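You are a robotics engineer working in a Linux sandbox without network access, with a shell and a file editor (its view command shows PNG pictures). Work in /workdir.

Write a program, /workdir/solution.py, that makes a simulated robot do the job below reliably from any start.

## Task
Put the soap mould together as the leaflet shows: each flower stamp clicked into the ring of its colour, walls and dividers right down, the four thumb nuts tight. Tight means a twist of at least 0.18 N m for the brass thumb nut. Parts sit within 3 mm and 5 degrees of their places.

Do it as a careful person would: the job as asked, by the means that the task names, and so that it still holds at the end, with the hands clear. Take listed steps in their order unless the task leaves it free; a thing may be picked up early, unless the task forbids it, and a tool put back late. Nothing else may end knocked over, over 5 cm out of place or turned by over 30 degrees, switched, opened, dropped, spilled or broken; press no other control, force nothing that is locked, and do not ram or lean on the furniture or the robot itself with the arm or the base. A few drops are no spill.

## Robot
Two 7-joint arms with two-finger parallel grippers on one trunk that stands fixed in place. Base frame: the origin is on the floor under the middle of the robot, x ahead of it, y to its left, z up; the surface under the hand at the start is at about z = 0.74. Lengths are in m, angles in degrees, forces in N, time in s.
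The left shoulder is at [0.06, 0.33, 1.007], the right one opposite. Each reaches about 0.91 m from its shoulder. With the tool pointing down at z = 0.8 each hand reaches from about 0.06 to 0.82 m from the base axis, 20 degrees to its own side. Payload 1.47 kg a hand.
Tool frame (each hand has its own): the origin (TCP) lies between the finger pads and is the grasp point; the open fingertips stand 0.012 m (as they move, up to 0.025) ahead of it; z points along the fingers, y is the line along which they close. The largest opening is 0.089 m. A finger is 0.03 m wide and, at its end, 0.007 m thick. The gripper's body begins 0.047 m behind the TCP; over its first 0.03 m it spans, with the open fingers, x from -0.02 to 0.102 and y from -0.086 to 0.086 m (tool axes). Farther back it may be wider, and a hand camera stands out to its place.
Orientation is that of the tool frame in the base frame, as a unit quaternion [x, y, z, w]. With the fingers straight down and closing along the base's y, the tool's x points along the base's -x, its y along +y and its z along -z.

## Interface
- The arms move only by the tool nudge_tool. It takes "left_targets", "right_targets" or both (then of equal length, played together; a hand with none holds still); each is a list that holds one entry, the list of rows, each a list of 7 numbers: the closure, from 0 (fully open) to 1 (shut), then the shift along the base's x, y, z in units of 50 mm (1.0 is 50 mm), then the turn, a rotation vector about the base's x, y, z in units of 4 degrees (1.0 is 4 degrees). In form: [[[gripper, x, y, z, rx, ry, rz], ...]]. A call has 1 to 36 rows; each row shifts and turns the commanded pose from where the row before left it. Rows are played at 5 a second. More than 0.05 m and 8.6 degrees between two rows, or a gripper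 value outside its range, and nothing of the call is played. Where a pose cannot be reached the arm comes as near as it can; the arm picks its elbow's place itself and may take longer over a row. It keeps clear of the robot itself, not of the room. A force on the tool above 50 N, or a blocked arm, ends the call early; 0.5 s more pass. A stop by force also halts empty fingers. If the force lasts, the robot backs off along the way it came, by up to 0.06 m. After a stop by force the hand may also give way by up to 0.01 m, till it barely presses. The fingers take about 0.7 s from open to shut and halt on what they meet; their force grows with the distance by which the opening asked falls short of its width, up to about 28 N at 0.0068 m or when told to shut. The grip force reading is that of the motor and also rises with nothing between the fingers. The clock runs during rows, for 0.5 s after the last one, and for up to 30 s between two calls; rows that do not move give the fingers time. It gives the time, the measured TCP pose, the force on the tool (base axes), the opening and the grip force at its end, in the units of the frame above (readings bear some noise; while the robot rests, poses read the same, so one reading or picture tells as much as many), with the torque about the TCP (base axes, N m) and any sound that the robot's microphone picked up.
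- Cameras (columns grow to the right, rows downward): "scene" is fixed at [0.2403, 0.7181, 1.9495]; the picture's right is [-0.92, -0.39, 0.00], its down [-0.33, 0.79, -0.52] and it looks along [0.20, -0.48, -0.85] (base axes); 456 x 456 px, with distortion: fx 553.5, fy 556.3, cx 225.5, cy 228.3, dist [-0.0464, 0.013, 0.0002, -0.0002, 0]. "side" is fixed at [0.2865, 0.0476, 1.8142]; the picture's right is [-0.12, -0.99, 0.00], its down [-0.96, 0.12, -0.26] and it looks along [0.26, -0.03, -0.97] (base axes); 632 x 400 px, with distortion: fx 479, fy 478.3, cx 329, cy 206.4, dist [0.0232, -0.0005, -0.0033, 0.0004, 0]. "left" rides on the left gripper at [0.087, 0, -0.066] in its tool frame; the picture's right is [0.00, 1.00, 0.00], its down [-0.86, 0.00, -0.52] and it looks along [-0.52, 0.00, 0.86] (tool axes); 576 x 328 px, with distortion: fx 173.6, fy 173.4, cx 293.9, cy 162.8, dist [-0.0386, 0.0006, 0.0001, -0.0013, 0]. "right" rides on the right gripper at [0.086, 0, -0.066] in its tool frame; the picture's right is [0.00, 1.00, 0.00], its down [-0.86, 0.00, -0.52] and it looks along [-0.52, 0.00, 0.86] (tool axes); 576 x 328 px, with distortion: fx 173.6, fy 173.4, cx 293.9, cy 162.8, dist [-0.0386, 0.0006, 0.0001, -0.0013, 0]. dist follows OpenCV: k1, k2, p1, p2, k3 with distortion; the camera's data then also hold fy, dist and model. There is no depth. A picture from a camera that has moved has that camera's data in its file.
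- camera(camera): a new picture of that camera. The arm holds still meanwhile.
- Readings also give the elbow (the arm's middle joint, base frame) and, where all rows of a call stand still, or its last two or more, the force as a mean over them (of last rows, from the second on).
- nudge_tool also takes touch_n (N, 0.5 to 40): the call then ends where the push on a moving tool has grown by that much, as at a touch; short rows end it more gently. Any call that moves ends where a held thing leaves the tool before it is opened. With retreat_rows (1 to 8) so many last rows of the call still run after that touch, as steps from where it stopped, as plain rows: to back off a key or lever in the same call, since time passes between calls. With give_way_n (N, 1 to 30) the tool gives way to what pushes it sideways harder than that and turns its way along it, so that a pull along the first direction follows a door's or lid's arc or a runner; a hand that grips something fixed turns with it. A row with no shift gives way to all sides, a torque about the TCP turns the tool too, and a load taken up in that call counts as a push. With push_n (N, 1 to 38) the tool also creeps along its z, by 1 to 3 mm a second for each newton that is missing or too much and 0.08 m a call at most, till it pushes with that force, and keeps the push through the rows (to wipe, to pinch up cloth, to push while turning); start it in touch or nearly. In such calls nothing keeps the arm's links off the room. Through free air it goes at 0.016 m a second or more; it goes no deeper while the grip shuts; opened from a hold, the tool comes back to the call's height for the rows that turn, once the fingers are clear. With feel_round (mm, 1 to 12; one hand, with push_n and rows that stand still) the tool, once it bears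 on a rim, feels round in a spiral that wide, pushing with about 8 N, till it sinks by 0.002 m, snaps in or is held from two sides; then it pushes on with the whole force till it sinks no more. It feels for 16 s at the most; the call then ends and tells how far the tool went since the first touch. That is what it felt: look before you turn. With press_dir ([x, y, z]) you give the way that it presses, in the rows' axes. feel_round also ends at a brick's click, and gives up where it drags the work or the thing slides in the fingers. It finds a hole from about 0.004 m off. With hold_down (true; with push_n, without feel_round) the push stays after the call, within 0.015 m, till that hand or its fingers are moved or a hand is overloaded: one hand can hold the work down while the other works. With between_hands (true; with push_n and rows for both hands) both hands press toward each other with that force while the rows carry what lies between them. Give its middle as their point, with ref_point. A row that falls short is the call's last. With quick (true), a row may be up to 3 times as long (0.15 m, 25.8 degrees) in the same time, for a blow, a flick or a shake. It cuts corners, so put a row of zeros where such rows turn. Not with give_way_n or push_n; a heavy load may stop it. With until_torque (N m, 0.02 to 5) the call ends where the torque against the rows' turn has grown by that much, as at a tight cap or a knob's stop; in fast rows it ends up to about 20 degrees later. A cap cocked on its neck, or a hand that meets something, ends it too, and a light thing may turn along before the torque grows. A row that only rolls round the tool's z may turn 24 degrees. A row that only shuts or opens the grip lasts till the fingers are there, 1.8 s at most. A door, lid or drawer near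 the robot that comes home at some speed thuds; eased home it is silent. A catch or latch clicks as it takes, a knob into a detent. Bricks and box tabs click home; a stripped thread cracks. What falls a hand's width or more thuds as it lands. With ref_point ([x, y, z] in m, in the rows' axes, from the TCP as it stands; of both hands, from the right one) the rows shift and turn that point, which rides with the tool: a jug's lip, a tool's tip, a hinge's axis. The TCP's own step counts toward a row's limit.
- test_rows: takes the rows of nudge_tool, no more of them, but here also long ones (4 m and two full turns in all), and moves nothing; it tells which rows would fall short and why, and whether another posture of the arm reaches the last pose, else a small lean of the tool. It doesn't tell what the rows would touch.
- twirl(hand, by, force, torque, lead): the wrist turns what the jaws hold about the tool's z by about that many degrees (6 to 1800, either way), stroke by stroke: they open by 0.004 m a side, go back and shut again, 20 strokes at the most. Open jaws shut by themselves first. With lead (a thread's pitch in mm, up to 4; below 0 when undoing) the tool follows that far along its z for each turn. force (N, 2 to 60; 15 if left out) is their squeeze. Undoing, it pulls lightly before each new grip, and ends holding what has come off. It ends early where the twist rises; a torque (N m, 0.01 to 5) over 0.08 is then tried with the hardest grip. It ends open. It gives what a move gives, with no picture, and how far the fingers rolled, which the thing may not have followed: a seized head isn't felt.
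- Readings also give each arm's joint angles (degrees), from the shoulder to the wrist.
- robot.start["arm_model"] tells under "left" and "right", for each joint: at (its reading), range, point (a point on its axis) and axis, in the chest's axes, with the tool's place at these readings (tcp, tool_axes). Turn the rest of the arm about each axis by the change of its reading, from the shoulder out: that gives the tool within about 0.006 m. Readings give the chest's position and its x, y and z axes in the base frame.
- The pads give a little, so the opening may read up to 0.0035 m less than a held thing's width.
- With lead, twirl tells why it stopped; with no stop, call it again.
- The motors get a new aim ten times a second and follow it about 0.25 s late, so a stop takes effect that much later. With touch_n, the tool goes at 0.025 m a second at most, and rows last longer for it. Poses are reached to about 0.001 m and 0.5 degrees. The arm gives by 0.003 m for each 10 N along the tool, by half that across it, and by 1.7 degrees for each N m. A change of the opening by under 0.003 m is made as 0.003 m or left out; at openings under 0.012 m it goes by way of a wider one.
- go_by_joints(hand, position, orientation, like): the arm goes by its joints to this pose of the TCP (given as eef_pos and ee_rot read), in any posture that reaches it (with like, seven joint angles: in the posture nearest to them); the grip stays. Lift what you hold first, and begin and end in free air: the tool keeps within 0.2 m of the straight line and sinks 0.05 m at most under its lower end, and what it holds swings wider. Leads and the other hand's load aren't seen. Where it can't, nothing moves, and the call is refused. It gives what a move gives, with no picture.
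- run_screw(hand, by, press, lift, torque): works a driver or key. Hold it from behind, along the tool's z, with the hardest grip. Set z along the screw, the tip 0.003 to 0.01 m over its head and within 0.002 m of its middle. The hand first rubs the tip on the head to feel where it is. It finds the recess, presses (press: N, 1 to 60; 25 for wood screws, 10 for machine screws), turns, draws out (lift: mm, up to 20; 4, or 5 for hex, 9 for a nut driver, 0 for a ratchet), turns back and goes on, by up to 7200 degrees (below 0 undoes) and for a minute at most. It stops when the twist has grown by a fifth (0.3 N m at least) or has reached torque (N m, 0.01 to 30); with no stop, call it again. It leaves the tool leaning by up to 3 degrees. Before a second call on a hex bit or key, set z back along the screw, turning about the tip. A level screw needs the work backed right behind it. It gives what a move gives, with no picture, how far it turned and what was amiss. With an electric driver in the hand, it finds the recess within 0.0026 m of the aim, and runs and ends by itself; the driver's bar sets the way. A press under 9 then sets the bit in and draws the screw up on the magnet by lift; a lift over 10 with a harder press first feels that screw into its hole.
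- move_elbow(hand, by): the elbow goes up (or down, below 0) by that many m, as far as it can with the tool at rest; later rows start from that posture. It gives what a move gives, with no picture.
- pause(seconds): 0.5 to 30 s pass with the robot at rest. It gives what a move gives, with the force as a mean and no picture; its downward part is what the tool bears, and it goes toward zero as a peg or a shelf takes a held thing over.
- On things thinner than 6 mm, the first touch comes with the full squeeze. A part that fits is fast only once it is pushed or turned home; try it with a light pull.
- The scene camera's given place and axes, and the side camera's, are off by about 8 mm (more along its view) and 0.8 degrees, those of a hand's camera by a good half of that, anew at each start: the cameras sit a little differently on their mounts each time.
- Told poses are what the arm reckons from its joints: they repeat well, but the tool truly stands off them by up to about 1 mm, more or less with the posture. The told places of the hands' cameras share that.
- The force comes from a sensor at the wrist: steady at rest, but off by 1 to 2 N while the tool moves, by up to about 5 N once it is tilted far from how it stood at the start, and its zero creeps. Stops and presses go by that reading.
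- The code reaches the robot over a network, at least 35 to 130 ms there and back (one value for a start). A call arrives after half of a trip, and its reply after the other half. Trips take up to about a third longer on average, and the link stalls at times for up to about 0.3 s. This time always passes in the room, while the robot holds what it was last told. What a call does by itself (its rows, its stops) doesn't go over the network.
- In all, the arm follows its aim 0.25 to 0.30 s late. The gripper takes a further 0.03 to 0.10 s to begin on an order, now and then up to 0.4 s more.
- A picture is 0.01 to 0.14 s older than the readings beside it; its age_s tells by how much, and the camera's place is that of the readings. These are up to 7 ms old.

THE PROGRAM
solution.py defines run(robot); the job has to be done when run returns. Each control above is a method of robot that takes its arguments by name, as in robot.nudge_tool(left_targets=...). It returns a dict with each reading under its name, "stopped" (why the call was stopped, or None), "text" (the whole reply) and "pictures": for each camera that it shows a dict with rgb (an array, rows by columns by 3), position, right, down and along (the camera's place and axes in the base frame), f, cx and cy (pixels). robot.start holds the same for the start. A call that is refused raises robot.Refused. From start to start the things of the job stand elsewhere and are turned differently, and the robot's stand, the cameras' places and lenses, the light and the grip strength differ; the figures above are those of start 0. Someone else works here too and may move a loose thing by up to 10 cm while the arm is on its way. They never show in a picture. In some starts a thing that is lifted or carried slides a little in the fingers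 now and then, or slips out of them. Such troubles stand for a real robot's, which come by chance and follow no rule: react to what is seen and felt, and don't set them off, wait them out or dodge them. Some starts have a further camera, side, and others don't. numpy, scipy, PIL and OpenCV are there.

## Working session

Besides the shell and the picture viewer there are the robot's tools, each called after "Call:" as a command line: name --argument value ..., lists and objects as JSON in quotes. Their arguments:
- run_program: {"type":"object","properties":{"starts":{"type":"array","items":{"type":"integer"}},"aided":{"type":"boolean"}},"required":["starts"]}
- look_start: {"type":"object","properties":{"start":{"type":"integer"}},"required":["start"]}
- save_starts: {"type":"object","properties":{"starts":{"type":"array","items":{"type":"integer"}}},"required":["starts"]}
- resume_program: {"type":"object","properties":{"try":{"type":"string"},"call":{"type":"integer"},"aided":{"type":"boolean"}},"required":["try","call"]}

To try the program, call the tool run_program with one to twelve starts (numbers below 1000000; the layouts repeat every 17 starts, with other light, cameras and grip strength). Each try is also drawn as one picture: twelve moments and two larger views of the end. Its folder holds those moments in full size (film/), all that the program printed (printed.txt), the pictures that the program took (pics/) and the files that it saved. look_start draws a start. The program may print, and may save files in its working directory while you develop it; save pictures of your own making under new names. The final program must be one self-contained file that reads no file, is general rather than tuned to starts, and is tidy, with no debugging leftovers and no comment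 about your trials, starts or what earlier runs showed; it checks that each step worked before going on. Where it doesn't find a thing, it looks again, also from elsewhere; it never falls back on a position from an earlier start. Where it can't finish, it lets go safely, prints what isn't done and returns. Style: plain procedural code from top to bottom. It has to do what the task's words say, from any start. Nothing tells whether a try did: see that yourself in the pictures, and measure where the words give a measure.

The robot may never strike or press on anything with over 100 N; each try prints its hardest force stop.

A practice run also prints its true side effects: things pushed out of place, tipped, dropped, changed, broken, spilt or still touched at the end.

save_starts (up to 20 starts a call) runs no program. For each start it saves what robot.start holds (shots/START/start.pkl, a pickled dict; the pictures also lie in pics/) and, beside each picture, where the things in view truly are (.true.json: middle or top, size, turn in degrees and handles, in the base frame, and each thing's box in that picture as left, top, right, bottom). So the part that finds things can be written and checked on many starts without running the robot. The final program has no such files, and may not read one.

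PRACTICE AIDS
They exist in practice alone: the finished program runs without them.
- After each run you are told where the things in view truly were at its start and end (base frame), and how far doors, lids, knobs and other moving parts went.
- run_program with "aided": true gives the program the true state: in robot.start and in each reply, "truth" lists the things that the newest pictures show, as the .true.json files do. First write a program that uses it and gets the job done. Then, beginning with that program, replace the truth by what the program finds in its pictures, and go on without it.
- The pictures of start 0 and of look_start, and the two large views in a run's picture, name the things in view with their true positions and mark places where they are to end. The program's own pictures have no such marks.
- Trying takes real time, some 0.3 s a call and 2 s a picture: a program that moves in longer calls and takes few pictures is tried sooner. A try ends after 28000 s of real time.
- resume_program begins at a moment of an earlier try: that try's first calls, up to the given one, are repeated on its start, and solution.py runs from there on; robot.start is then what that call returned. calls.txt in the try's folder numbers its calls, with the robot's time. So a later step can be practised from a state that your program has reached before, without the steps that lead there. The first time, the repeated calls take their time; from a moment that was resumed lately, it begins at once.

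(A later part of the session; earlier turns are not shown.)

```bash
cd /workdir; ls; wc src/*; cat dev/build.sh; cat src/00_head.py src/10_shapes.py
```

```text
__pycache__
dev
pics
runs
shots
solution.py
src
src_027
src_base
start0
  124   740  5004 src/00_head.py
  189  1239  8742 src/10_shapes.py
  184  1368 10004 src/20_edges.py
  185  1197  9813 src/30_find.py
  127   948  7121 src/32_seek.py
  299  2238 15920 src/35_plan.py
  194  1081  8429 src/40_motion.py
  512  2550 21266 src/50_job.py
 1814 11361 86299 total
#!/bin/sh
cd /workdir; cat src/*.py "$@" > solution.py; python3 -m py_compile solution.py
"""Assembles the soap mould: stamps, side walls, end walls, dividers, clamp bars, thumb nuts.

Things are found by their colour in the hands' pictures and then measured by fitting their edges.
Poses are 4 x 4 matrices in the base frame; lengths are in m and angles in degrees.
"""
from contextlib import suppress
from functools import cache
from itertools import islice, product

import cv2
import numpy as np
from numpy.linalg import inv, norm
from scipy.ndimage import distance_transform_edt, map_coordinates, maximum_filter1d
from scipy.optimize import linear_sum_assignment
from scipy.spatial import cKDTree
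from scipy.spatial.transform import Rotation

TABLE = 0.74
SHOULDER = {"left": np.array([0.06, 0.33, 1.007]), "right": np.array([0.06, -0.33, 1.007])}
SIDE = {"left": 1, "right": -1}
OTHER = {"left": "right", "right": "left"}
WIDEST = 0.089
REACH, EASY_REACH = 0.645, 0.64  # from the shoulder to the wrist's middle: at the most, and for work
CLEAR_Z = 0.845  # above this, nothing on the table is in the way
TURN_X = 0.58  # up to here the hands can turn without nearing the leaflet
HOVER = 0.05  # from this far above a part the hand looks at it before going down
TABLE_VIEWS = [(0.54, 0.42, 1.02, 270), (0.56, 0.13, 1.02, 270), (0.6, 0.12, 1.0, 180), (0.66, 0.38, 1.0, 180),
               (0.5, 0.36, 1.0, 150)]
BOARD_VIEWS = [(0.9, 90), (0.93, 20), (0.93, 170), (0.9, 250)]
SEARCH_SPOTS = [(x, y) for x in (0.42, 0.68) for y in (-0.5, -0.25, 0, 0.25, 0.5)]

# The kit: heights, and places in the frame of the board's top.
BOARD, WALL, BAR, STAMP, NUT, COLLAR, STUD, RACK = 0.02, 0.045, 0.012, 0.0112, 0.016, 0.006, 0.066, 0.008
STUD_X, STUD_Y = 0.108, 0.0875
STUDS = [(x, y) for x in (-STUD_X, STUD_X) for y in (-STUD_Y, STUD_Y)]
RINGS = [(x, y) for x in (-0.055, 0, 0.055) for y in (-0.04, 0.04)]
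NOTCHES = {"long divider": ((-0.0275, 0.0275), 1), "cross divider": ((0,), -1)}  # places; open upward (1) or downward

# Colours as red and blue against green (logarithms), less the table's.
TINTS = {"table": (0, 0), "white": (0.15, 0.07), "yellow": (0.3, -0.4), "brown": (0.41, -0.13), "pale": (0.26, -0.1),
         "blue": (-0.08, 0.27), "orange": (0.48, -0.5), "purple": (0.41, 0.52), "green": (-0.24, -0.29)}
CELL, VOXEL, MAP_CORNER = 0.002, 0.004, (0.15, -0.8)

# For each kind: its length and width on the table's map, the heights at which its colour shows,
# where the tool takes it (off its middle, above its foot), and from how far above its place it is guided.
KINDS = {kind: dict(zip(("length", "width", "heights", "grip", "entry"), row)) for kind, row in {
    "board": (0.26, 0.21, [0.76], (0, 0.075), 0),
    "stamp": (0.034, 0.034, [0.743, 0.75], (0, 0.0265), 0.008),
    "side wall": (0.244, 0.016, [0.747, 0.783], (0, 0.047), STUD),
    "end wall": (0.166, 0.012, [0.745, 0.783], (0, 0.047), WALL),
    "long divider": (0.171, 0.005, [0.762, 0.79], (0, 0.05), WALL),
    "cross divider": (0.166, 0.005, [0.762, 0.79], (-0.027, 0.05), WALL),
    "bar": (0.205, 0.04, [0.75], (0, 0.026), STUD - WALL),
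    "nut": (0.025, 0.025, [0.746, 0.754], (0, 0.029), STUD - WALL - BAR)}.items()}
ROUND, ONE_WAY, DIVIDERS = ("stamp", "nut"), ("side wall", "end wall", "bar"), ("long divider", "cross divider")
KIT = [("side wall", "white", 2), ("end wall", "blue", 2), ("bar", "pale", 2), ("cross divider", "yellow", 3),
       ("stamp", "orange", 2), ("stamp", "purple", 2), ("stamp", "green", 2), ("nut", "yellow orange", 4)]
STEPS = ("stamp", "side wall", "end wall", "long divider", "cross divider", "bar", "nut")

state = {}


class Trouble(Exception):
    """A step did not work."""


# ---------------------------------------------------------------- poses

def pose(x=0.0, y=0.0, z=0.0, yaw=0.0):
    c, s = np.cos(np.radians(yaw)), np.sin(np.radians(yaw))
    return np.array([[c, -s, 0, x], [s, c, 0, y], [0, 0, 1, z], [0, 0, 0, 1.0]])


def twist(v):
    """The pose of a shift and a rotation vector (radians)."""
    T = np.eye(4)
    T[:3, :3] = Rotation.from_rotvec(v[3:]).as_matrix()
    T[:3, 3] = v[:3]
    return T


def untwist(T):
    return np.r_[T[:3, 3], Rotation.from_matrix(T[:3, :3]).as_rotvec()]


def apply(T, points):
    return np.asarray(points) @ T[:3, :3].T + T[:3, 3]


def wrap(angle):
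    return (angle + 180) % 360 - 180


def yaw_of(T):
    return np.degrees(np.arctan2(-T[0, 1], T[1, 1]))


def rolled(angle):
    return twist([0, 0, 0, np.radians(angle), 0, 0])


def attitude(T):
    """A part's heading, pitch and roll."""
    return Rotation.from_matrix(T[:3, :3]).as_euler("ZYX", degrees=True)


def about(point, T):
    """The motion T, made about this point."""
    return pose(*point) @ T @ inv(pose(*point))


def raised(T, by):
    return pose(z=by) @ T


def at_height(T, z):
    return raised(T, z - T[2, 3])


def tool_pose(x, y, z, yaw, lean=0.0):
    """The tool pointing down with its camera looking along yaw; lean tips the fingers that way."""
    return pose(x, y, z, yaw) @ twist([0, 0, 0, 0, np.pi - np.radians(lean), 0])


# ---------------------------------------------------------------- the shapes of the parts
# An edge point is a row: place (3), direction (3), look (0 a step, 1 a dark line, -1 a bright one), the edge's number.

def line(a, b, bright=False):
    a, b = np.array(a, float), np.array(b, float)
    length = norm(b - a)
    count = int(np.clip(length / 0.0033, 2, 60))
    margin = min(0.0015 / length, 0.35)
    along = np.linspace(margin, 1 - margin, count)[:, None]
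    return np.c_[a + (b - a) * along, np.tile((b - a) / length, (count, 1)), np.zeros(count) - bright]


def circle(x, y, z, radius, count, printed=False):
    t = np.arange(count) * 2 * np.pi / count
    return np.c_[x + radius * np.cos(t), y + radius * np.sin(t), z + 0 * t,
                 -np.sin(t), np.cos(t), 0 * t, printed + 0 * t]


def prism(corners, low, high, upright=False):
    place = (lambda p, h: (p[0], h, p[1])) if upright else (lambda p, h: (p[0], p[1], h))
    return [line(place(p, g), place(q, h)) for a, b in zip(corners, corners[1:] + corners[:1])
            for p, g, q, h in ((a, low, b, low), (a, high, b, high), (a, low, a, high))]


def notched(length, width, cuts):
    """A rectangle (half sizes) with cuts (place, half width, depth) in its upper side: corners, solid tiles."""
    corners = [(-length, -width), (length, -width), (length, width)]
    for x, w, d in cuts[::-1]:
        corners += [(x + w, width), (x + w, width - d), (x - w, width - d), (x - w, width)]
    ends = [-length] + [v for x, w, d in cuts for v in (x - w, x + w)] + [length]
    tiles = [(a, -width, b, width) for a, b in zip(ends[::2], ends[1::2])]
    return corners + [(-length, width)], tiles + [(-length, -width, length, width - d) for _, _, d in cuts[:1]]


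def shape(edges, boxes=(), posts=()):
    """Edges to look for; boxes (two corners) and posts (x, y, radius, foot, top) that hide what is behind."""
    return {"edges": np.vstack([np.c_[e, np.full(len(e), i)] for i, e in enumerate(edges)]),
            "boxes": np.reshape(boxes, (-1, 6)), "posts": np.reshape(posts, (-1, 5))}


def wall_shape(length, width, cuts, holes=()):
    corners, tiles = notched(length, width, cuts)
    return shape(prism(corners, 0, WALL) + [circle(x, 0, WALL, 0.0045, 16) for x in holes],
                 [(a, b, 0, c, d, WALL) for a, b, c, d in tiles])


def divider_shape(length, notches, up):
    corners, tiles = notched(length, WALL / 2, [(x, 0.002, 0.023) for x in notches])
    return shape(prism([(x, WALL / 2 + up * z) for x, z in corners], -0.0015, 0.0015, upright=True)
                 + [line((-length, 0, z), (length, 0, z), bright=True) for z in (0, WALL)],
                 [(a, -0.0015, WALL / 2 + min(up * b, up * d), c, 0.0015, WALL / 2 + max(up * b, up * d))
                  for a, b, c, d in tiles])


def bar_shape():
    half = [(0.1025, -0.017), (0.1025, 0.017), (0.076, 0.017), (0.076, 0.027)]
    return shape(prism(half + [(-x, y) for x, y in half[::-1]], 0, BAR)
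                 + [circle(x, 0, BAR, 0.0045, 16) for x in (-STUD_Y, STUD_Y)],
                 [(-0.1025, -0.017, 0, 0.1025, 0.017, BAR), (-0.076, 0, 0, 0.076, 0.027, BAR)])


def board_shape():
    sheet = notched(0.081, 0.079, [])[0]
    return shape(prism(notched(0.1297, 0.1047, [])[0], -0.02, -0.001)
                 + [line((*a, 0), (*b, 0)) for a, b in zip(sheet, sheet[1:] + sheet[:1])]
                 + [circle(x, y, 0, 0.0189, 32, printed=True) for x, y in RINGS],
                 [(-0.1297, -0.1047, -0.02, 0.1297, 0.1047, -0.001)]
                 + [(x - 0.003, y - 0.003, 0, x + 0.003, y + 0.003, 0.006) for x, y in RINGS],
                 [(x, y, 0.004, 0, STUD) for x, y in STUDS])


def make_shapes():
    return {
        "board": board_shape(),
        "side wall": wall_shape(0.122, 0.009, [(-0.087, 0.0065, 0.005), (-0.0275, 0.002, 0.005),
                                               (0.0275, 0.002, 0.005), (0.087, 0.0065, 0.005)], (-STUD_X, STUD_X)),
        "end wall": wall_shape(0.083, 0.006, [(0, 0.002, 0.005)]),
        "long divider": divider_shape(0.0855, *NOTCHES["long divider"]),
        "cross divider": divider_shape(0.083, *NOTCHES["cross divider"]),
        "bar": bar_shape(),
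        "stamp": shape([circle(0, 0, z, 0.017, 40) for z in (0, STAMP)] + [circle(0, 0, 0, 0.005, 16)],
                       posts=[(0, 0, 0.017, 0, STAMP)]),
        "nut": shape([circle(0, 0, z, 0.0125, 32) for z in (COLLAR, NUT)] + [circle(0, 0, 0, 0.009, 24)]
                     + [circle(0, 0, z, 0.0042, 16) for z in (0, NUT)],
                     posts=[(0, 0, 0.0125, COLLAR, NUT), (0, 0, 0.009, 0, COLLAR)]),
        "rack": shape(prism(notched(0.069, 0.074, [])[0], 0, RACK), [(-0.069, -0.074, 0, 0.069, 0.074, RACK)]
                      + [(x - 0.008, y - 0.012, 0, x + 0.008, y + 0.012, 0.0215)
                         for x in (-0.055, 0.055) for y in (-0.058, 0, 0.058)]),
    }


def extent(body):
    """The two corners of the box round the body, in its own frame."""
    points = state["shapes"][body["kind"]]["edges"][:, :3]
    return np.array([points.min(0), points.max(0)])


def middle(body):
    return extent(body).mean(0)


def centre(body):
    return apply(body["pose"], middle(body))


def quarters(part):
    """By how many quarter turns the part is rolled over."""
    return round(attitude(part["pose"])[2] / 90) % 4


def size_of(part, roll):
    """The part's length, width and height when it is rolled over by this angle."""
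    return np.abs(rolled(roll)[:3, :3]) @ np.ptp(extent(part), axis=0)


def resting(part, x, y, z, heading, roll):
    """The part's pose when it rests on a top at height z, with its middle over x, y."""
    return pose(x, y, z + size_of(part, roll)[2] / 2, heading) @ rolled(roll) @ pose(*-middle(part))


def outline(body):
    return apply(body["pose"], state["shapes"][body["kind"]]["edges"][::3, :3])


def gap(points, bodies):
    """The least distance from the points to the bodies."""
    least = 1.0
    for body in bodies:
        form, p = state["shapes"][body["kind"]], apply(inv(body["pose"]), points)
        outside = np.maximum(np.maximum(form["boxes"][:, None, :3] - p, p - form["boxes"][:, None, 3:]), 0)
        least = min(least, norm(outside, axis=2).min(initial=1))
        for x, y, radius, foot, top in form["posts"]:
            outside = np.maximum([np.hypot(p[:, 0] - x, p[:, 1] - y) - radius, np.maximum(foot - p[:, 2], p[:, 2] - top)], 0)
            least = min(least, norm(outside, axis=0).min())
    return least


def others(body, near=None, within=0.3):
    """The other bodies round this one, or round the pose near."""
    near = body["pose"] if near is None else near
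    return [b for b in state["bodies"] if b is not body and norm((b["pose"] - near)[:2, 3]) < within]


def loose():
    """The parts that are still to be fitted."""
    return [b for b in state["bodies"] if b["kind"] not in ("board", "rack") and "place" not in b]


def mould():
    """The board and the parts that are fitted to it."""
    return [state["board"]] + [b for b in state["bodies"] if "place" in b]


def set_mould(T):
    motion = T @ inv(state["board"]["pose"])
    for body in mould():
        body["pose"] = motion @ body["pose"]


def fingertip(opening):
    """How far ahead of the tool's origin the fingers end."""
    return np.interp(opening, [0, 0.018, 0.034, 0.045, 0.06, 0.089], [0.025, 0.0255, 0.025, 0.0237, 0.021, 0.0125])


def finger_points(opening):
    """Points on the two fingers, in the tool's frame."""
    side, up, out, x = (v.ravel() for v in np.meshgrid((-1, 1), (0, 0.005, 0.01, 0.016, 0.023, 0.03, 0.045), (0, 1),
                                                       np.linspace(-0.015, 0.015, 6), indexing="ij"))
    return np.c_[x, side * (opening / 2 + out * (0.007 + 0.3 * up)), fingertip(opening) - up]


@cache
def hand_points():
    """Points on the gripper's body, its camera and the wrist, in the tool's frame."""
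    body = [(x, y, -0.047) for x in np.arange(-0.0275, 0.105, 0.0068) for y in np.linspace(-0.086, 0.086, 25)
            if abs(x) < (0.03 if abs(y) < 0.045 else 0.02) or x > 0 and abs(y) < 0.016]
    wrist = product((-0.04, 0.04), np.linspace(-0.04, 0.04, 5), np.linspace(-0.08, -0.26, 7))
    return np.array(body + list(wrist))


@cache
def gripper_points(opening):
    """Points on the fingers, the links that carry them and the hand."""
    side, up, out, x = np.array(list(product((-1, 1), (0, 0.25, 0.5, 0.75), np.linspace(0, 1, 7), (-2, -1, 0, 1, 2)))).T
    links = np.c_[0.007 * x, side * ((1 - up) * (opening / 2 + 0.02 * out) + up * (0.02 + 0.066 * out)),
                  (1 - up) * (fingertip(opening) - 0.043) - up * 0.047]
    return np.vstack([finger_points(opening), links, hand_points()])
```

```bash
cd /workdir; cat src/50_job.py
```

```text
# ---------------------------------------------------------------- looking round

def look_from(hand, views):
    """Pictures from these views: (x, y, z, yaw), the yaw as for the left hand."""
    use(hand)
    set_opening(hand, WIDEST)
    shots = []
    for x, y, z, yaw in views:
        travel(hand, drawn_in(hand, tool_pose(x, y, z, yaw * SIDE[hand])))
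        shots.append(look(hand))
    return shots


def look_over_table(hand):
    """Pictures of this hand's half of the table; after each setback from slightly different places."""
    dx, dy = 0.03 * np.sin(np.array([2.0, 1.1]) * state["setbacks"])
    return look_from(hand, [(x + dx, (y + dy) * SIDE[hand], z, yaw) for x, y, z, yaw in TABLE_VIEWS])


def look_round_board(hand):
    x, y = state["board"]["pose"][:2, 3]
    return look_from(hand, [(x, y, z, yaw) for z, yaw in BOARD_VIEWS])


def hand_for(point):
    return "left" if point[1] > 0 else "right"


def look_round(point):
    """Near pictures of this point of the table from six sides."""
    hand, views = hand_for(point), []
    for turn in range(30, 360, 60):
        yaw = bearing(hand, tool_pose(*point[:2], 0.9, 0)) - SIDE[hand] * turn
        x, y, _ = apply(pose(*point[:2], 0, yaw), (-0.07, 0, 0))
        views.append((np.clip(x, 0.32, 0.68), y, 0.9, yaw * SIDE[hand]))
    return look_from(hand, views)


def look_at_work(hand, part):
    """This hand's picture of the part over the mould; of a long part also the other hand's, from the side."""
    if part["kind"] in ROUND:
        return [look(hand)]
    helper, side, T = OTHER[hand], -SIDE[hand], part["pose"]
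    x, y = (0, 0.17) if abs(T[0, 0]) > 0.7 else (-0.2, 0.09)
    goal = drawn_in(helper, tool_pose(T[0, 3] + x, T[1, 3] + side * y, 0.94, 270 * side, 25))
    if norm((tool(helper) - goal)[:3, 3]) > 0.02:
        set_opening(helper, WIDEST)
        travel(helper, goal)
    return [look(helper), look(hand)]


def find_board(shots):
    """Finds the board for the first time and learns the cameras' colours and mounts; gives the near pictures."""
    for hand in SIDE:
        learn_table_tint(hand, [s for s in shots if s["hand"] == hand])
    for _, x, y, yaw in candidates(shots, "board", "brown", 2):
        state["board"], near, shares = {"kind": "board", "pose": pose(x, y, TABLE + BOARD, yaw)}, [], []
        for hand in (state["busy"], OTHER[state["busy"]]):
            near += look_round_board(hand)
            shares.append(calibrate(hand, [s for s in shots + near if s["hand"] == hand]))
        if min(shares) > 0.65:
            state["bodies"] = [state["board"]]
            state["rings"] = ring_colours(near)
            return near
    raise Trouble("the board is not to be seen")


def survey():
    """Finds the board and the parts that stand upright."""
    shots = look_over_table("left") + look_over_table("right")
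    shots += find_board(shots)
    for kind, colour, count in KIT:
        find(shots, kind, colour, count)
    sort_dividers(shots)
    map_table(shots)


def measure_mould(shots, groups=()):
    """Fits the board with what is on it, and any further groups; tells how well the pictures agree with it.

    A second hand's camera is placed by what it sees of the mould, for the arms don't reckon quite alike.
    """
    board, helpers, mounts = state["board"], list({s["hand"] for s in shots} - {state["busy"]}), dict(state["mount"])
    set_mould(pose(*board["pose"][:2, 3], TABLE + BOARD, yaw_of(board["pose"])))
    fit(shots, [(mould(), board["pose"], (3, 3, 0.5, 0.01, 0.01, 1))] + list(groups), (6, 3, 2, 2), helpers)
    for shot in shots:
        shot["told"] = eye(shot) @ inv(mounts[shot["hand"]])
    state["mount"] = mounts
    shares, counts = np.array([agreement(shots, body) for body in mould()]).T
    return shares @ counts / max(counts.sum(), 40)


def find_board_again():
    """Finds the board, which may have been moved."""
    before, results = state["board"]["pose"], []
    shots = look_round_board(hand_for(before[:3, 3]))
    starts = [pose(x, y, TABLE + BOARD, yaw_of(before) + wrap(2 * (yaw - yaw_of(before))) / 2)
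              for _, x, y, yaw in candidates(shots, "board", "brown", 2)]
    for start in [before] + starts:
        set_mould(start)
        fit(shots, [(mould(), start, (10, 10, 0.01, 0.01, 0.01, 3))], (10, 7))
        results.append((measure_mould(shots), state["board"]["pose"]))
    share, best = max(results, key=lambda result: result[0])
    set_mould(best if share > 0.5 else before)
    if share <= 0.5:
        raise Trouble("the board is not to be seen")


def review(point, follow=True):
    """Looks round this point: loose parts that don't lie as thought count as lost, and lost ones are sought."""
    shots = look_round(point)
    for rack in [b for b in others(None, pose(*point[:2]), 0.2) if b["kind"] == "rack"]:
        starts = [pose(x, y) @ rack["pose"] for x, y in product((0, -0.015, 0.015, -0.03, 0.03), repeat=2)]
        if best_fit(shots, rack, starts, (10, 10, 0.01, 0.01, 0.01, 5), (8, 5, 3, 2)) < 0.5:
            rack["pose"] = starts[0]
    for part in loose():
        before = part["pose"]
        if norm(centre(part)[:2] - point[:2]) < 0.15 and (measure(shots, part) < 0.75 or upside_down(shots, part)):
            part["pose"] = before
            state["bodies"] = [b for b in state["bodies"] if b is not part]
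            state["lost"].append(part)
    found = []
    for part in sorted(state["lost"], key=lambda p: -KINDS[p["kind"]]["length"]):
        if seek(shots, part, point):
            state["lost"] = [p for p in state["lost"] if p is not part]
            state["bodies"].append(part)
            found.append(part)
    for part in found:
        if follow and norm(centre(part)[:2] - point[:2]) > 0.1:
            review(centre(part), False)


def search(part):
    """Looks for a lost part all over the table, beginning where it was last."""
    last = centre(part)[:2]
    for spot in [last] + sorted(SEARCH_SPOTS, key=lambda spot: norm(spot - last)):
        review(spot)
        if all(p is not part for p in state["lost"]):
            return
    state["setbacks"] += 3
    raise Trouble(f"a {part['kind']} is not to be found")


# ---------------------------------------------------------------- handling parts

def spans(hand, thick):
    """Whether the fingers are shut on something of this thickness."""
    return max(thick - 0.006, 0.0012) < read(hand, "opening") < thick + 0.004


def holds(hand):
    return bool(state["load"][hand]) and spans(hand, state["load"][hand]["way"]["thick"])


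def shut_on(part, way):
    set_opening(way["hand"], 0)
    if not spans(way["hand"], way["thick"]):
        raise Trouble(f"the fingers missed the {part['kind']}")
    part["way"], part["held"], state["load"][way["hand"]] = way, way["held"], part


def let_go(hand):
    state["load"][hand] = None
    set_opening(hand, read(hand, "opening") + 0.012)


def fit_load(shots, hand):
    """Fits the part in this hand, where it may have slid; gives how far off it may still be."""
    part = state["load"][hand]
    slides = [pose(x) for x in (0, -0.006, 0.006, -0.012, 0.012)] + [pose(z=0.006)]
    spread = (2, 2, 2, 0.3, 0.3, 0.01)
    if part["kind"] not in ROUND:
        slides += [twist([0, 0, 0, 0, tilt, 0]) for tilt in (-0.09, 0.09)]
        spread = (2, 0.5, 2, 0.2, 1.5, 0.5)
    best_fit(shots, part, [tool(hand) @ slide @ part["held"] for slide in slides], spread, (6, 3, 2, 2), tool(hand), 0.03)
    if not holds(hand) or agreement(shots, part)[0] < 0.5:
        raise Trouble(f"the {part['kind']} has slipped in the fingers")
    return spread


def hand_over(part, way):
    """Passes the part from the hand that has it by its edges to the other one, which takes it by its faces."""
    giver, taker = way["first"]["hand"], way["hand"]
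    travel(giver, tool_pose(0.55, 0.2 * SIDE[giver], 0.9, 180) @ rolled(-45 * SIDE[giver]))
    part["pose"], state["busy"] = tool(giver) @ part["held"], taker
    set_opening(taker, way["opening"])
    travel(taker, part["pose"] @ way["grip"] @ pose(z=-0.18))
    for back in (0.06, 0):
        fit_load([look(giver), look(taker)], giver)
        feel_to(taker, part["pose"] @ way["grip"] @ pose(z=-back))
    shut_on(part, way)
    let_go(giver)
    rise(giver, 0.18)
    park(giver)


def take(part, way):
    """Closes the fingers on the part, having seen on the way and at the last moment that it is there.

    It gives False, with the hand over the part, if that lies the other way round than was thought.
    """
    first = way.get("first", way)
    hand, before, shots, state["part"] = first["hand"], part["pose"], [], part
    use(hand)
    set_opening(hand, first["opening"])
    travel(hand, pose(*HOVER * way_in(before @ first["grip"])) @ before @ first["grip"])
    for last in (False, True):
        shots.append(look(hand))
        overall, (share, count) = measure(shots, part, (6, 3, 2, 2)), agreement(shots[-1:], part)
        if overall < 0.55 or share < 0.45 and count >= 10:
            raise Trouble(f"the {part['kind']} is not where it was")
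        if part["pose"][:3, 0] @ before[:3, 0] < 0:
            return False
        state["tried"] += [part["pose"] @ first["grip"]] * (not last)
        if not last or norm((part["pose"] @ first["grip"] - tool(hand))[:3, 3]) > 0.0015:
            feel_to(hand, part["pose"] @ first["grip"])
    part["origin"] = part["pose"]
    shut_on(part, first)
    if way is not first:
        hand_over(part, way)
    return True


def put_down(hand, spot):
    part = state["load"][hand]
    goal = spot @ inv(part["held"])
    fall = max(0, TABLE - apply(goal, finger_points(read(hand, "opening")))[:, 2].min())
    state["tried"].append(goal)
    travel(hand, raised(goal, fall + 0.015))
    state["tried"].pop()
    bear_down(hand, 4, goal[2, 3] - 0.01)
    let_go(hand)
    part["pose"] = pose(*(tool(hand) - goal)[:2, 3]) @ spot
    rise(hand, HOVER)


def put_back(hand):
    """Puts the held part where it was taken, or on a free spot if it had fallen."""
    part = state["load"][hand]
    spot = part["pose"] = part["origin"]
    if spot[2, 2] < 0.9999 or spot[2, 3] > TABLE + RACK + 0.003:
        plan = plan_shift(part, settings(part, [part["way"]], range(0, 360, 90)))
        if not plan:
            raise Trouble(f"there is no room for the {part['kind']}")
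        spot = plan[2]
    put_down(hand, spot)


def shift_part(part, way, spot):
    hand, turned = way["hand"], quarters(part)
    if take(part, way):
        put_down(hand, spot)
        if turned or measure([look(hand)], part, (6, 3, 2, 2)) < 0.7:
            review(centre(part))


def stud_grip(hand):
    """Where this hand takes the nearer stud on its side of the board."""
    z = KINDS["board"]["grip"][1] + 0.009 * (len(open_places("bar")) < 2)
    studs = apply(state["board"]["pose"], [(x, y, z) for x, y in STUDS])
    near = studs[np.argsort(studs[:, 0])[:2]]
    return tool_pose(*near[np.argmax(near[:, 1] * SIDE[hand])], 270 * SIDE[hand])


def shift_board(goal):
    """Slides the board toward goal by two of its studs; a short way only, if just one is in reach."""
    board = state["board"]
    hands = [hand for hand in SIDE if strain(hand, stud_grip(hand)) < np.inf]
    if not hands or len(open_places("nut")) < 4:
        raise Trouble("the board is out of reach")
    use(hands[0])
    for hand in hands:
        set_opening(hand, 0.035)
        travel(hand, raised(stud_grip(hand), HOVER))
        if measure_mould([look(hand)]) < 0.55:
            raise Trouble("the board is not where it was")
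        feel_to(hand, stud_grip(hand))
    for hand in hands:
        set_opening(hand, 0)
        if not spans(hand, 0.008):
            raise Trouble("the fingers missed the board's stud")
    shift, start = (goal - board["pose"])[:2, 3], tool(hands[0])
    shift *= 1 if len(hands) == 2 else min(1, 0.04 / norm(shift))
    rows = [[1.0, *(float(v) for v in shift / 34 / 0.05), 0, 0, 0, 0]] * 34 + [[1.0] + [0] * 6] * 2
    stopped = call("nudge_tool", touch_n=25, **{f"{hand}_targets": [rows] for hand in hands})["stopped"]
    set_mould(pose(*(tool(hands[0]) - start)[:2, 3]) @ board["pose"])
    for hand in hands:
        state["aim"][hand] = tool(hand)
        let_go(hand)
        rise(hand, HOVER)
    if measure_mould([look(hand) for hand in hands]) < 0.55 or stopped:
        raise Trouble("the board did not follow the hands")


def measure_load(hand):
    """Measures the held part and the mould together."""
    part = state["load"][hand]
    part["pose"] = tool(hand) @ part["held"]
    shots = look_at_work(hand, part)
    if measure_mould(shots) < 0.4:
        raise Trouble("the board is not where it was")
    measure_mould(shots, [([part], tool(hand), fit_load(shots, hand))])
    part["held"] = inv(tool(hand)) @ part["pose"]
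    slide = np.abs(untwist(part["held"] @ inv(part["way"]["held"])))
    if slide[0] > (0.0025 if part["kind"] == "nut" else 0.008) or slide[2] > 0.008 or np.degrees(slide[4]) > 6:
        raise Trouble(f"the {part['kind']} has slid too far in the fingers")


def line_up(hand, over):
    """Brings the held part, which is near it, to the pose over in the board's frame."""
    for _ in range(3):
        measure_load(hand)
        goal = state["board"]["pose"] @ over @ inv(state["load"][hand]["held"])
        miss = untwist(inv(goal) @ tool(hand))
        settle(hand, goal)
        if norm(miss[:2]) < 0.003 and np.degrees(norm(miss[3:])) < 2:
            return


def insert(hand, place):
    """Lowers the held part into its place; where it bears on something, it tries again a little aside."""
    part = state["load"][hand]
    kind, entry = part["kind"], KINDS[part["kind"]]["entry"]
    travel(hand, state["board"]["pose"] @ place @ pose(z=entry + 0.012) @ inv(part["held"]))
    for x, y in (0, 0), (0, 0), (0.0015, 0), (-0.0015, 0), (0, 0.0015), (0, -0.0015):
        line_up(hand, place @ pose(x, y, entry + 0.006))
        home = (state["board"]["pose"] @ place @ inv(part["held"]))[2, 3] + entry * (kind == "nut")
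        bear_down(hand, 3 if kind == "nut" else 10, home - 0.005)
        if kind not in ROUND and 0.002 < tool(hand)[2, 3] - home < entry - 0.008:
            bear_down(hand, 20, home - 0.005)
        if not holds(hand):
            raise Trouble(f"the {kind} has slipped out of the fingers")
        if tool(hand)[2, 3] - home < 0.004:
            return
        rise(hand, home + entry + 0.01 - tool(hand)[2, 3])
    raise Trouble(f"the {kind} does not go into its place")


def click_in(hand, place):
    """Presses the stamp at this place home with the shut fingers."""
    top = tool_pose(*apply(state["board"]["pose"] @ place, (0, 0, STAMP + fingertip(0))), yaw_of(tool(hand)))
    rise(hand, top[2, 3] + 0.014 - tool(hand)[2, 3])
    set_opening(hand, 0)
    if norm((top - tool(hand))[:2, 3]) > 0.002:
        move(hand, route(state["aim"][hand], raised(top, 0.014), 0.01))
    for _ in range(2):
        bear_down(hand, 43, top[2, 3] - 0.004)
        if state["snapped"]:
            return
    raise Trouble("the stamp did not click")


def tighten(hand):
    state["load"][hand] = None
    for _ in range(6):
        reply = call("twirl", hand=hand, by=1800, force=15, torque=0.25, lead=1.25)
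        state["aim"][hand], state["closure"][hand] = tool(hand), float(1 - read(hand, "opening") / WIDEST)
        if reply["stopped"]:
            break
    if "torque asked" not in str(reply["stopped"]):
        raise Trouble(f"the nut did not come tight ({reply['stopped']})")


def sits_right(shots, part, place):
    part["pose"] = state["board"]["pose"] @ place
    spread = (1.5, 1.5, 2, 0.1, 0.1, 0.01) if part["kind"] in ROUND else (1.5, 1.5, 2, 0.1, 1, 0.7)
    measure_mould(shots, [([part], part["pose"], spread)])
    off = untwist(inv(state["board"]["pose"] @ place) @ part["pose"])
    return agreement(shots, part)[0] > 0.5 and np.abs(off[:3]).max() < 0.003 and np.degrees(norm(off[3:])) < 3


def check_seat(hand, part, place):
    """Looks whether the part sits in its place; from then on it counts as part of the mould."""
    part["pose"] = state["board"]["pose"] @ place
    if not sits_right(look_at_work(hand, part), part, place) and not sits_right(look_round(centre(part)), part, place):
        raise Trouble(f"the {part['kind']} does not sit right")
    part["place"] = place
    part["pose"] = pose(*part["pose"][:2, 3], (state["board"]["pose"] @ place)[2, 3], yaw_of(part["pose"]))


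def fit_part(part, way, place):
    hand = way["hand"]
    if not take(part, way):
        return
    if part["kind"] != "nut" or not over_place(part, place):
        insert(hand, place)
    if part["kind"] == "nut":
        tighten(hand)
    else:
        let_go(hand)
    if part["kind"] == "stamp" and not state["snapped"]:
        click_in(hand, place)
    rise(hand, HOVER)
    check_seat(hand, part, place)
    state.update({"part": None, "tried": [], "setbacks": 0})


# ---------------------------------------------------------------- the job

def bring_board(clear_of=()):
    """Does one thing to bring the board into reach and off these parts; tells whether anything was left to do."""
    goal, met = plan_board(clear_of)
    if met:
        here = state["board"]["pose"]
        track = [dict(state["board"], pose=here + k * (goal - here)) for k in (0.5, 1)]
        plan = plan_shift(met[0], as_it_lies(met[0]), keep_off=track)
        if not plan:
            raise Trouble(f"a {met[0]['kind']} is in the board's way")
        shift_part(*plan)
    elif np.allclose(goal, state["board"]["pose"], atol=0.005):
        return False
    else:
        shift_board(goal)
    return True


def advance(kind):
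    """Fits a part of this kind, or does one thing toward that; what has fallen on the mould comes first."""
    for part in state["lost"]:
        if part["kind"] == kind:
            return search(part)
    fallen = [p for p in loose() if centre(p)[2] > TABLE + BOARD and gap(outline(p), mould()) < 0.003]
    parts = fallen[:1] or sorted((p for p in loose() if p["kind"] == kind), key=lambda p: p["pose"][0, 3])
    plan = parts[0]["kind"] == kind and plan_step(parts)
    if plan:
        return fit_part(*plan)
    for planner, part in product((plan_rearranging, plan_making_room), parts):
        state["part"], plan = part, planner(part)
        if plan:
            return shift_part(*plan)
        if not fallen and gap(outline(part), mould()) < 0.01 and bring_board([part]):
            return
    if fallen or not bring_board(parts[:1]):
        raise Trouble(f"a {parts[0]['kind']} cannot be taken")


def step():
    """Does the next thing that the job needs; tells whether there was one."""
    if len(mould()) == 1 and bring_board():
        return True
    for kind in STEPS:
        if open_places(kind):
            advance(kind)
            return True
    return False


def withdraw():
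    """Puts down what the hands hold and takes them to rest."""
    for hand in sorted(SIDE, key=holds):
        state["aim"][hand], part = tool(hand), state["load"][hand]
        if holds(hand):
            with suppress(Trouble):
                put_back(hand)
        if holds(hand):
            play(hand, route(tool(hand), at_height(tool(hand), TABLE), 0.002), touch_n=4)
        if state["load"][hand]:
            part["pose"] = tool(hand) @ part["held"]
        if state["closure"][hand] == 1:
            let_go(hand)
        if tool(hand)[2, 3] < 0.93:
            with suppress(Trouble):
                rise(hand, 0.15)
        with suppress(Trouble):
            park(hand)
        set_posture(hand, rest_pose(hand))


def take_stock():
    """Finds everything at first; after a setback, the board and the part that was being handled."""
    if not state["bodies"]:
        return survey()
    find_board_again()
    if state["part"]:
        review(centre(state["part"]))


def assemble():
    for hand in SIDE:
        set_posture(hand, rest_pose(hand))
    while True:
        try:
            take_stock()
            for _ in range(60):
                if not step():
                    return
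            raise Trouble("the work does not get on")
        except Trouble as trouble:
            state["setbacks"] += 1
            if state["setbacks"] > 8:
                raise
            print(f"Looking again: {trouble}.")
        with suppress(Trouble):
            withdraw()


def run(robot):
    state.update({"robot": robot, "reading": robot.start, "shapes": make_shapes(), "random": np.random.default_rng(0),
                  "bodies": [], "lost": [], "part": None, "tried": [], "busy": None, "snapped": False, "setbacks": 0,
                  "table tint": {}, "mount": dict.fromkeys(SIDE, np.eye(4)),
                  "closure": dict.fromkeys(SIDE, 0.0), "load": dict.fromkeys(SIDE)})
    state["aim"] = {hand: tool(hand) for hand in SIDE}
    try:
        assemble()
        print("The mould is assembled.")
    except Trouble as trouble:
        left = [f"{len(open_places(kind))} x {kind}" for kind in STEPS if open_places(kind)] if state["bodies"] else STEPS
        print(f"Not finished: {trouble}. Still to be fitted: {', '.join(left)}.")
    try:
        withdraw()
    except Trouble as trouble:
        print(f"The hands are not back at rest: {trouble}.")
```

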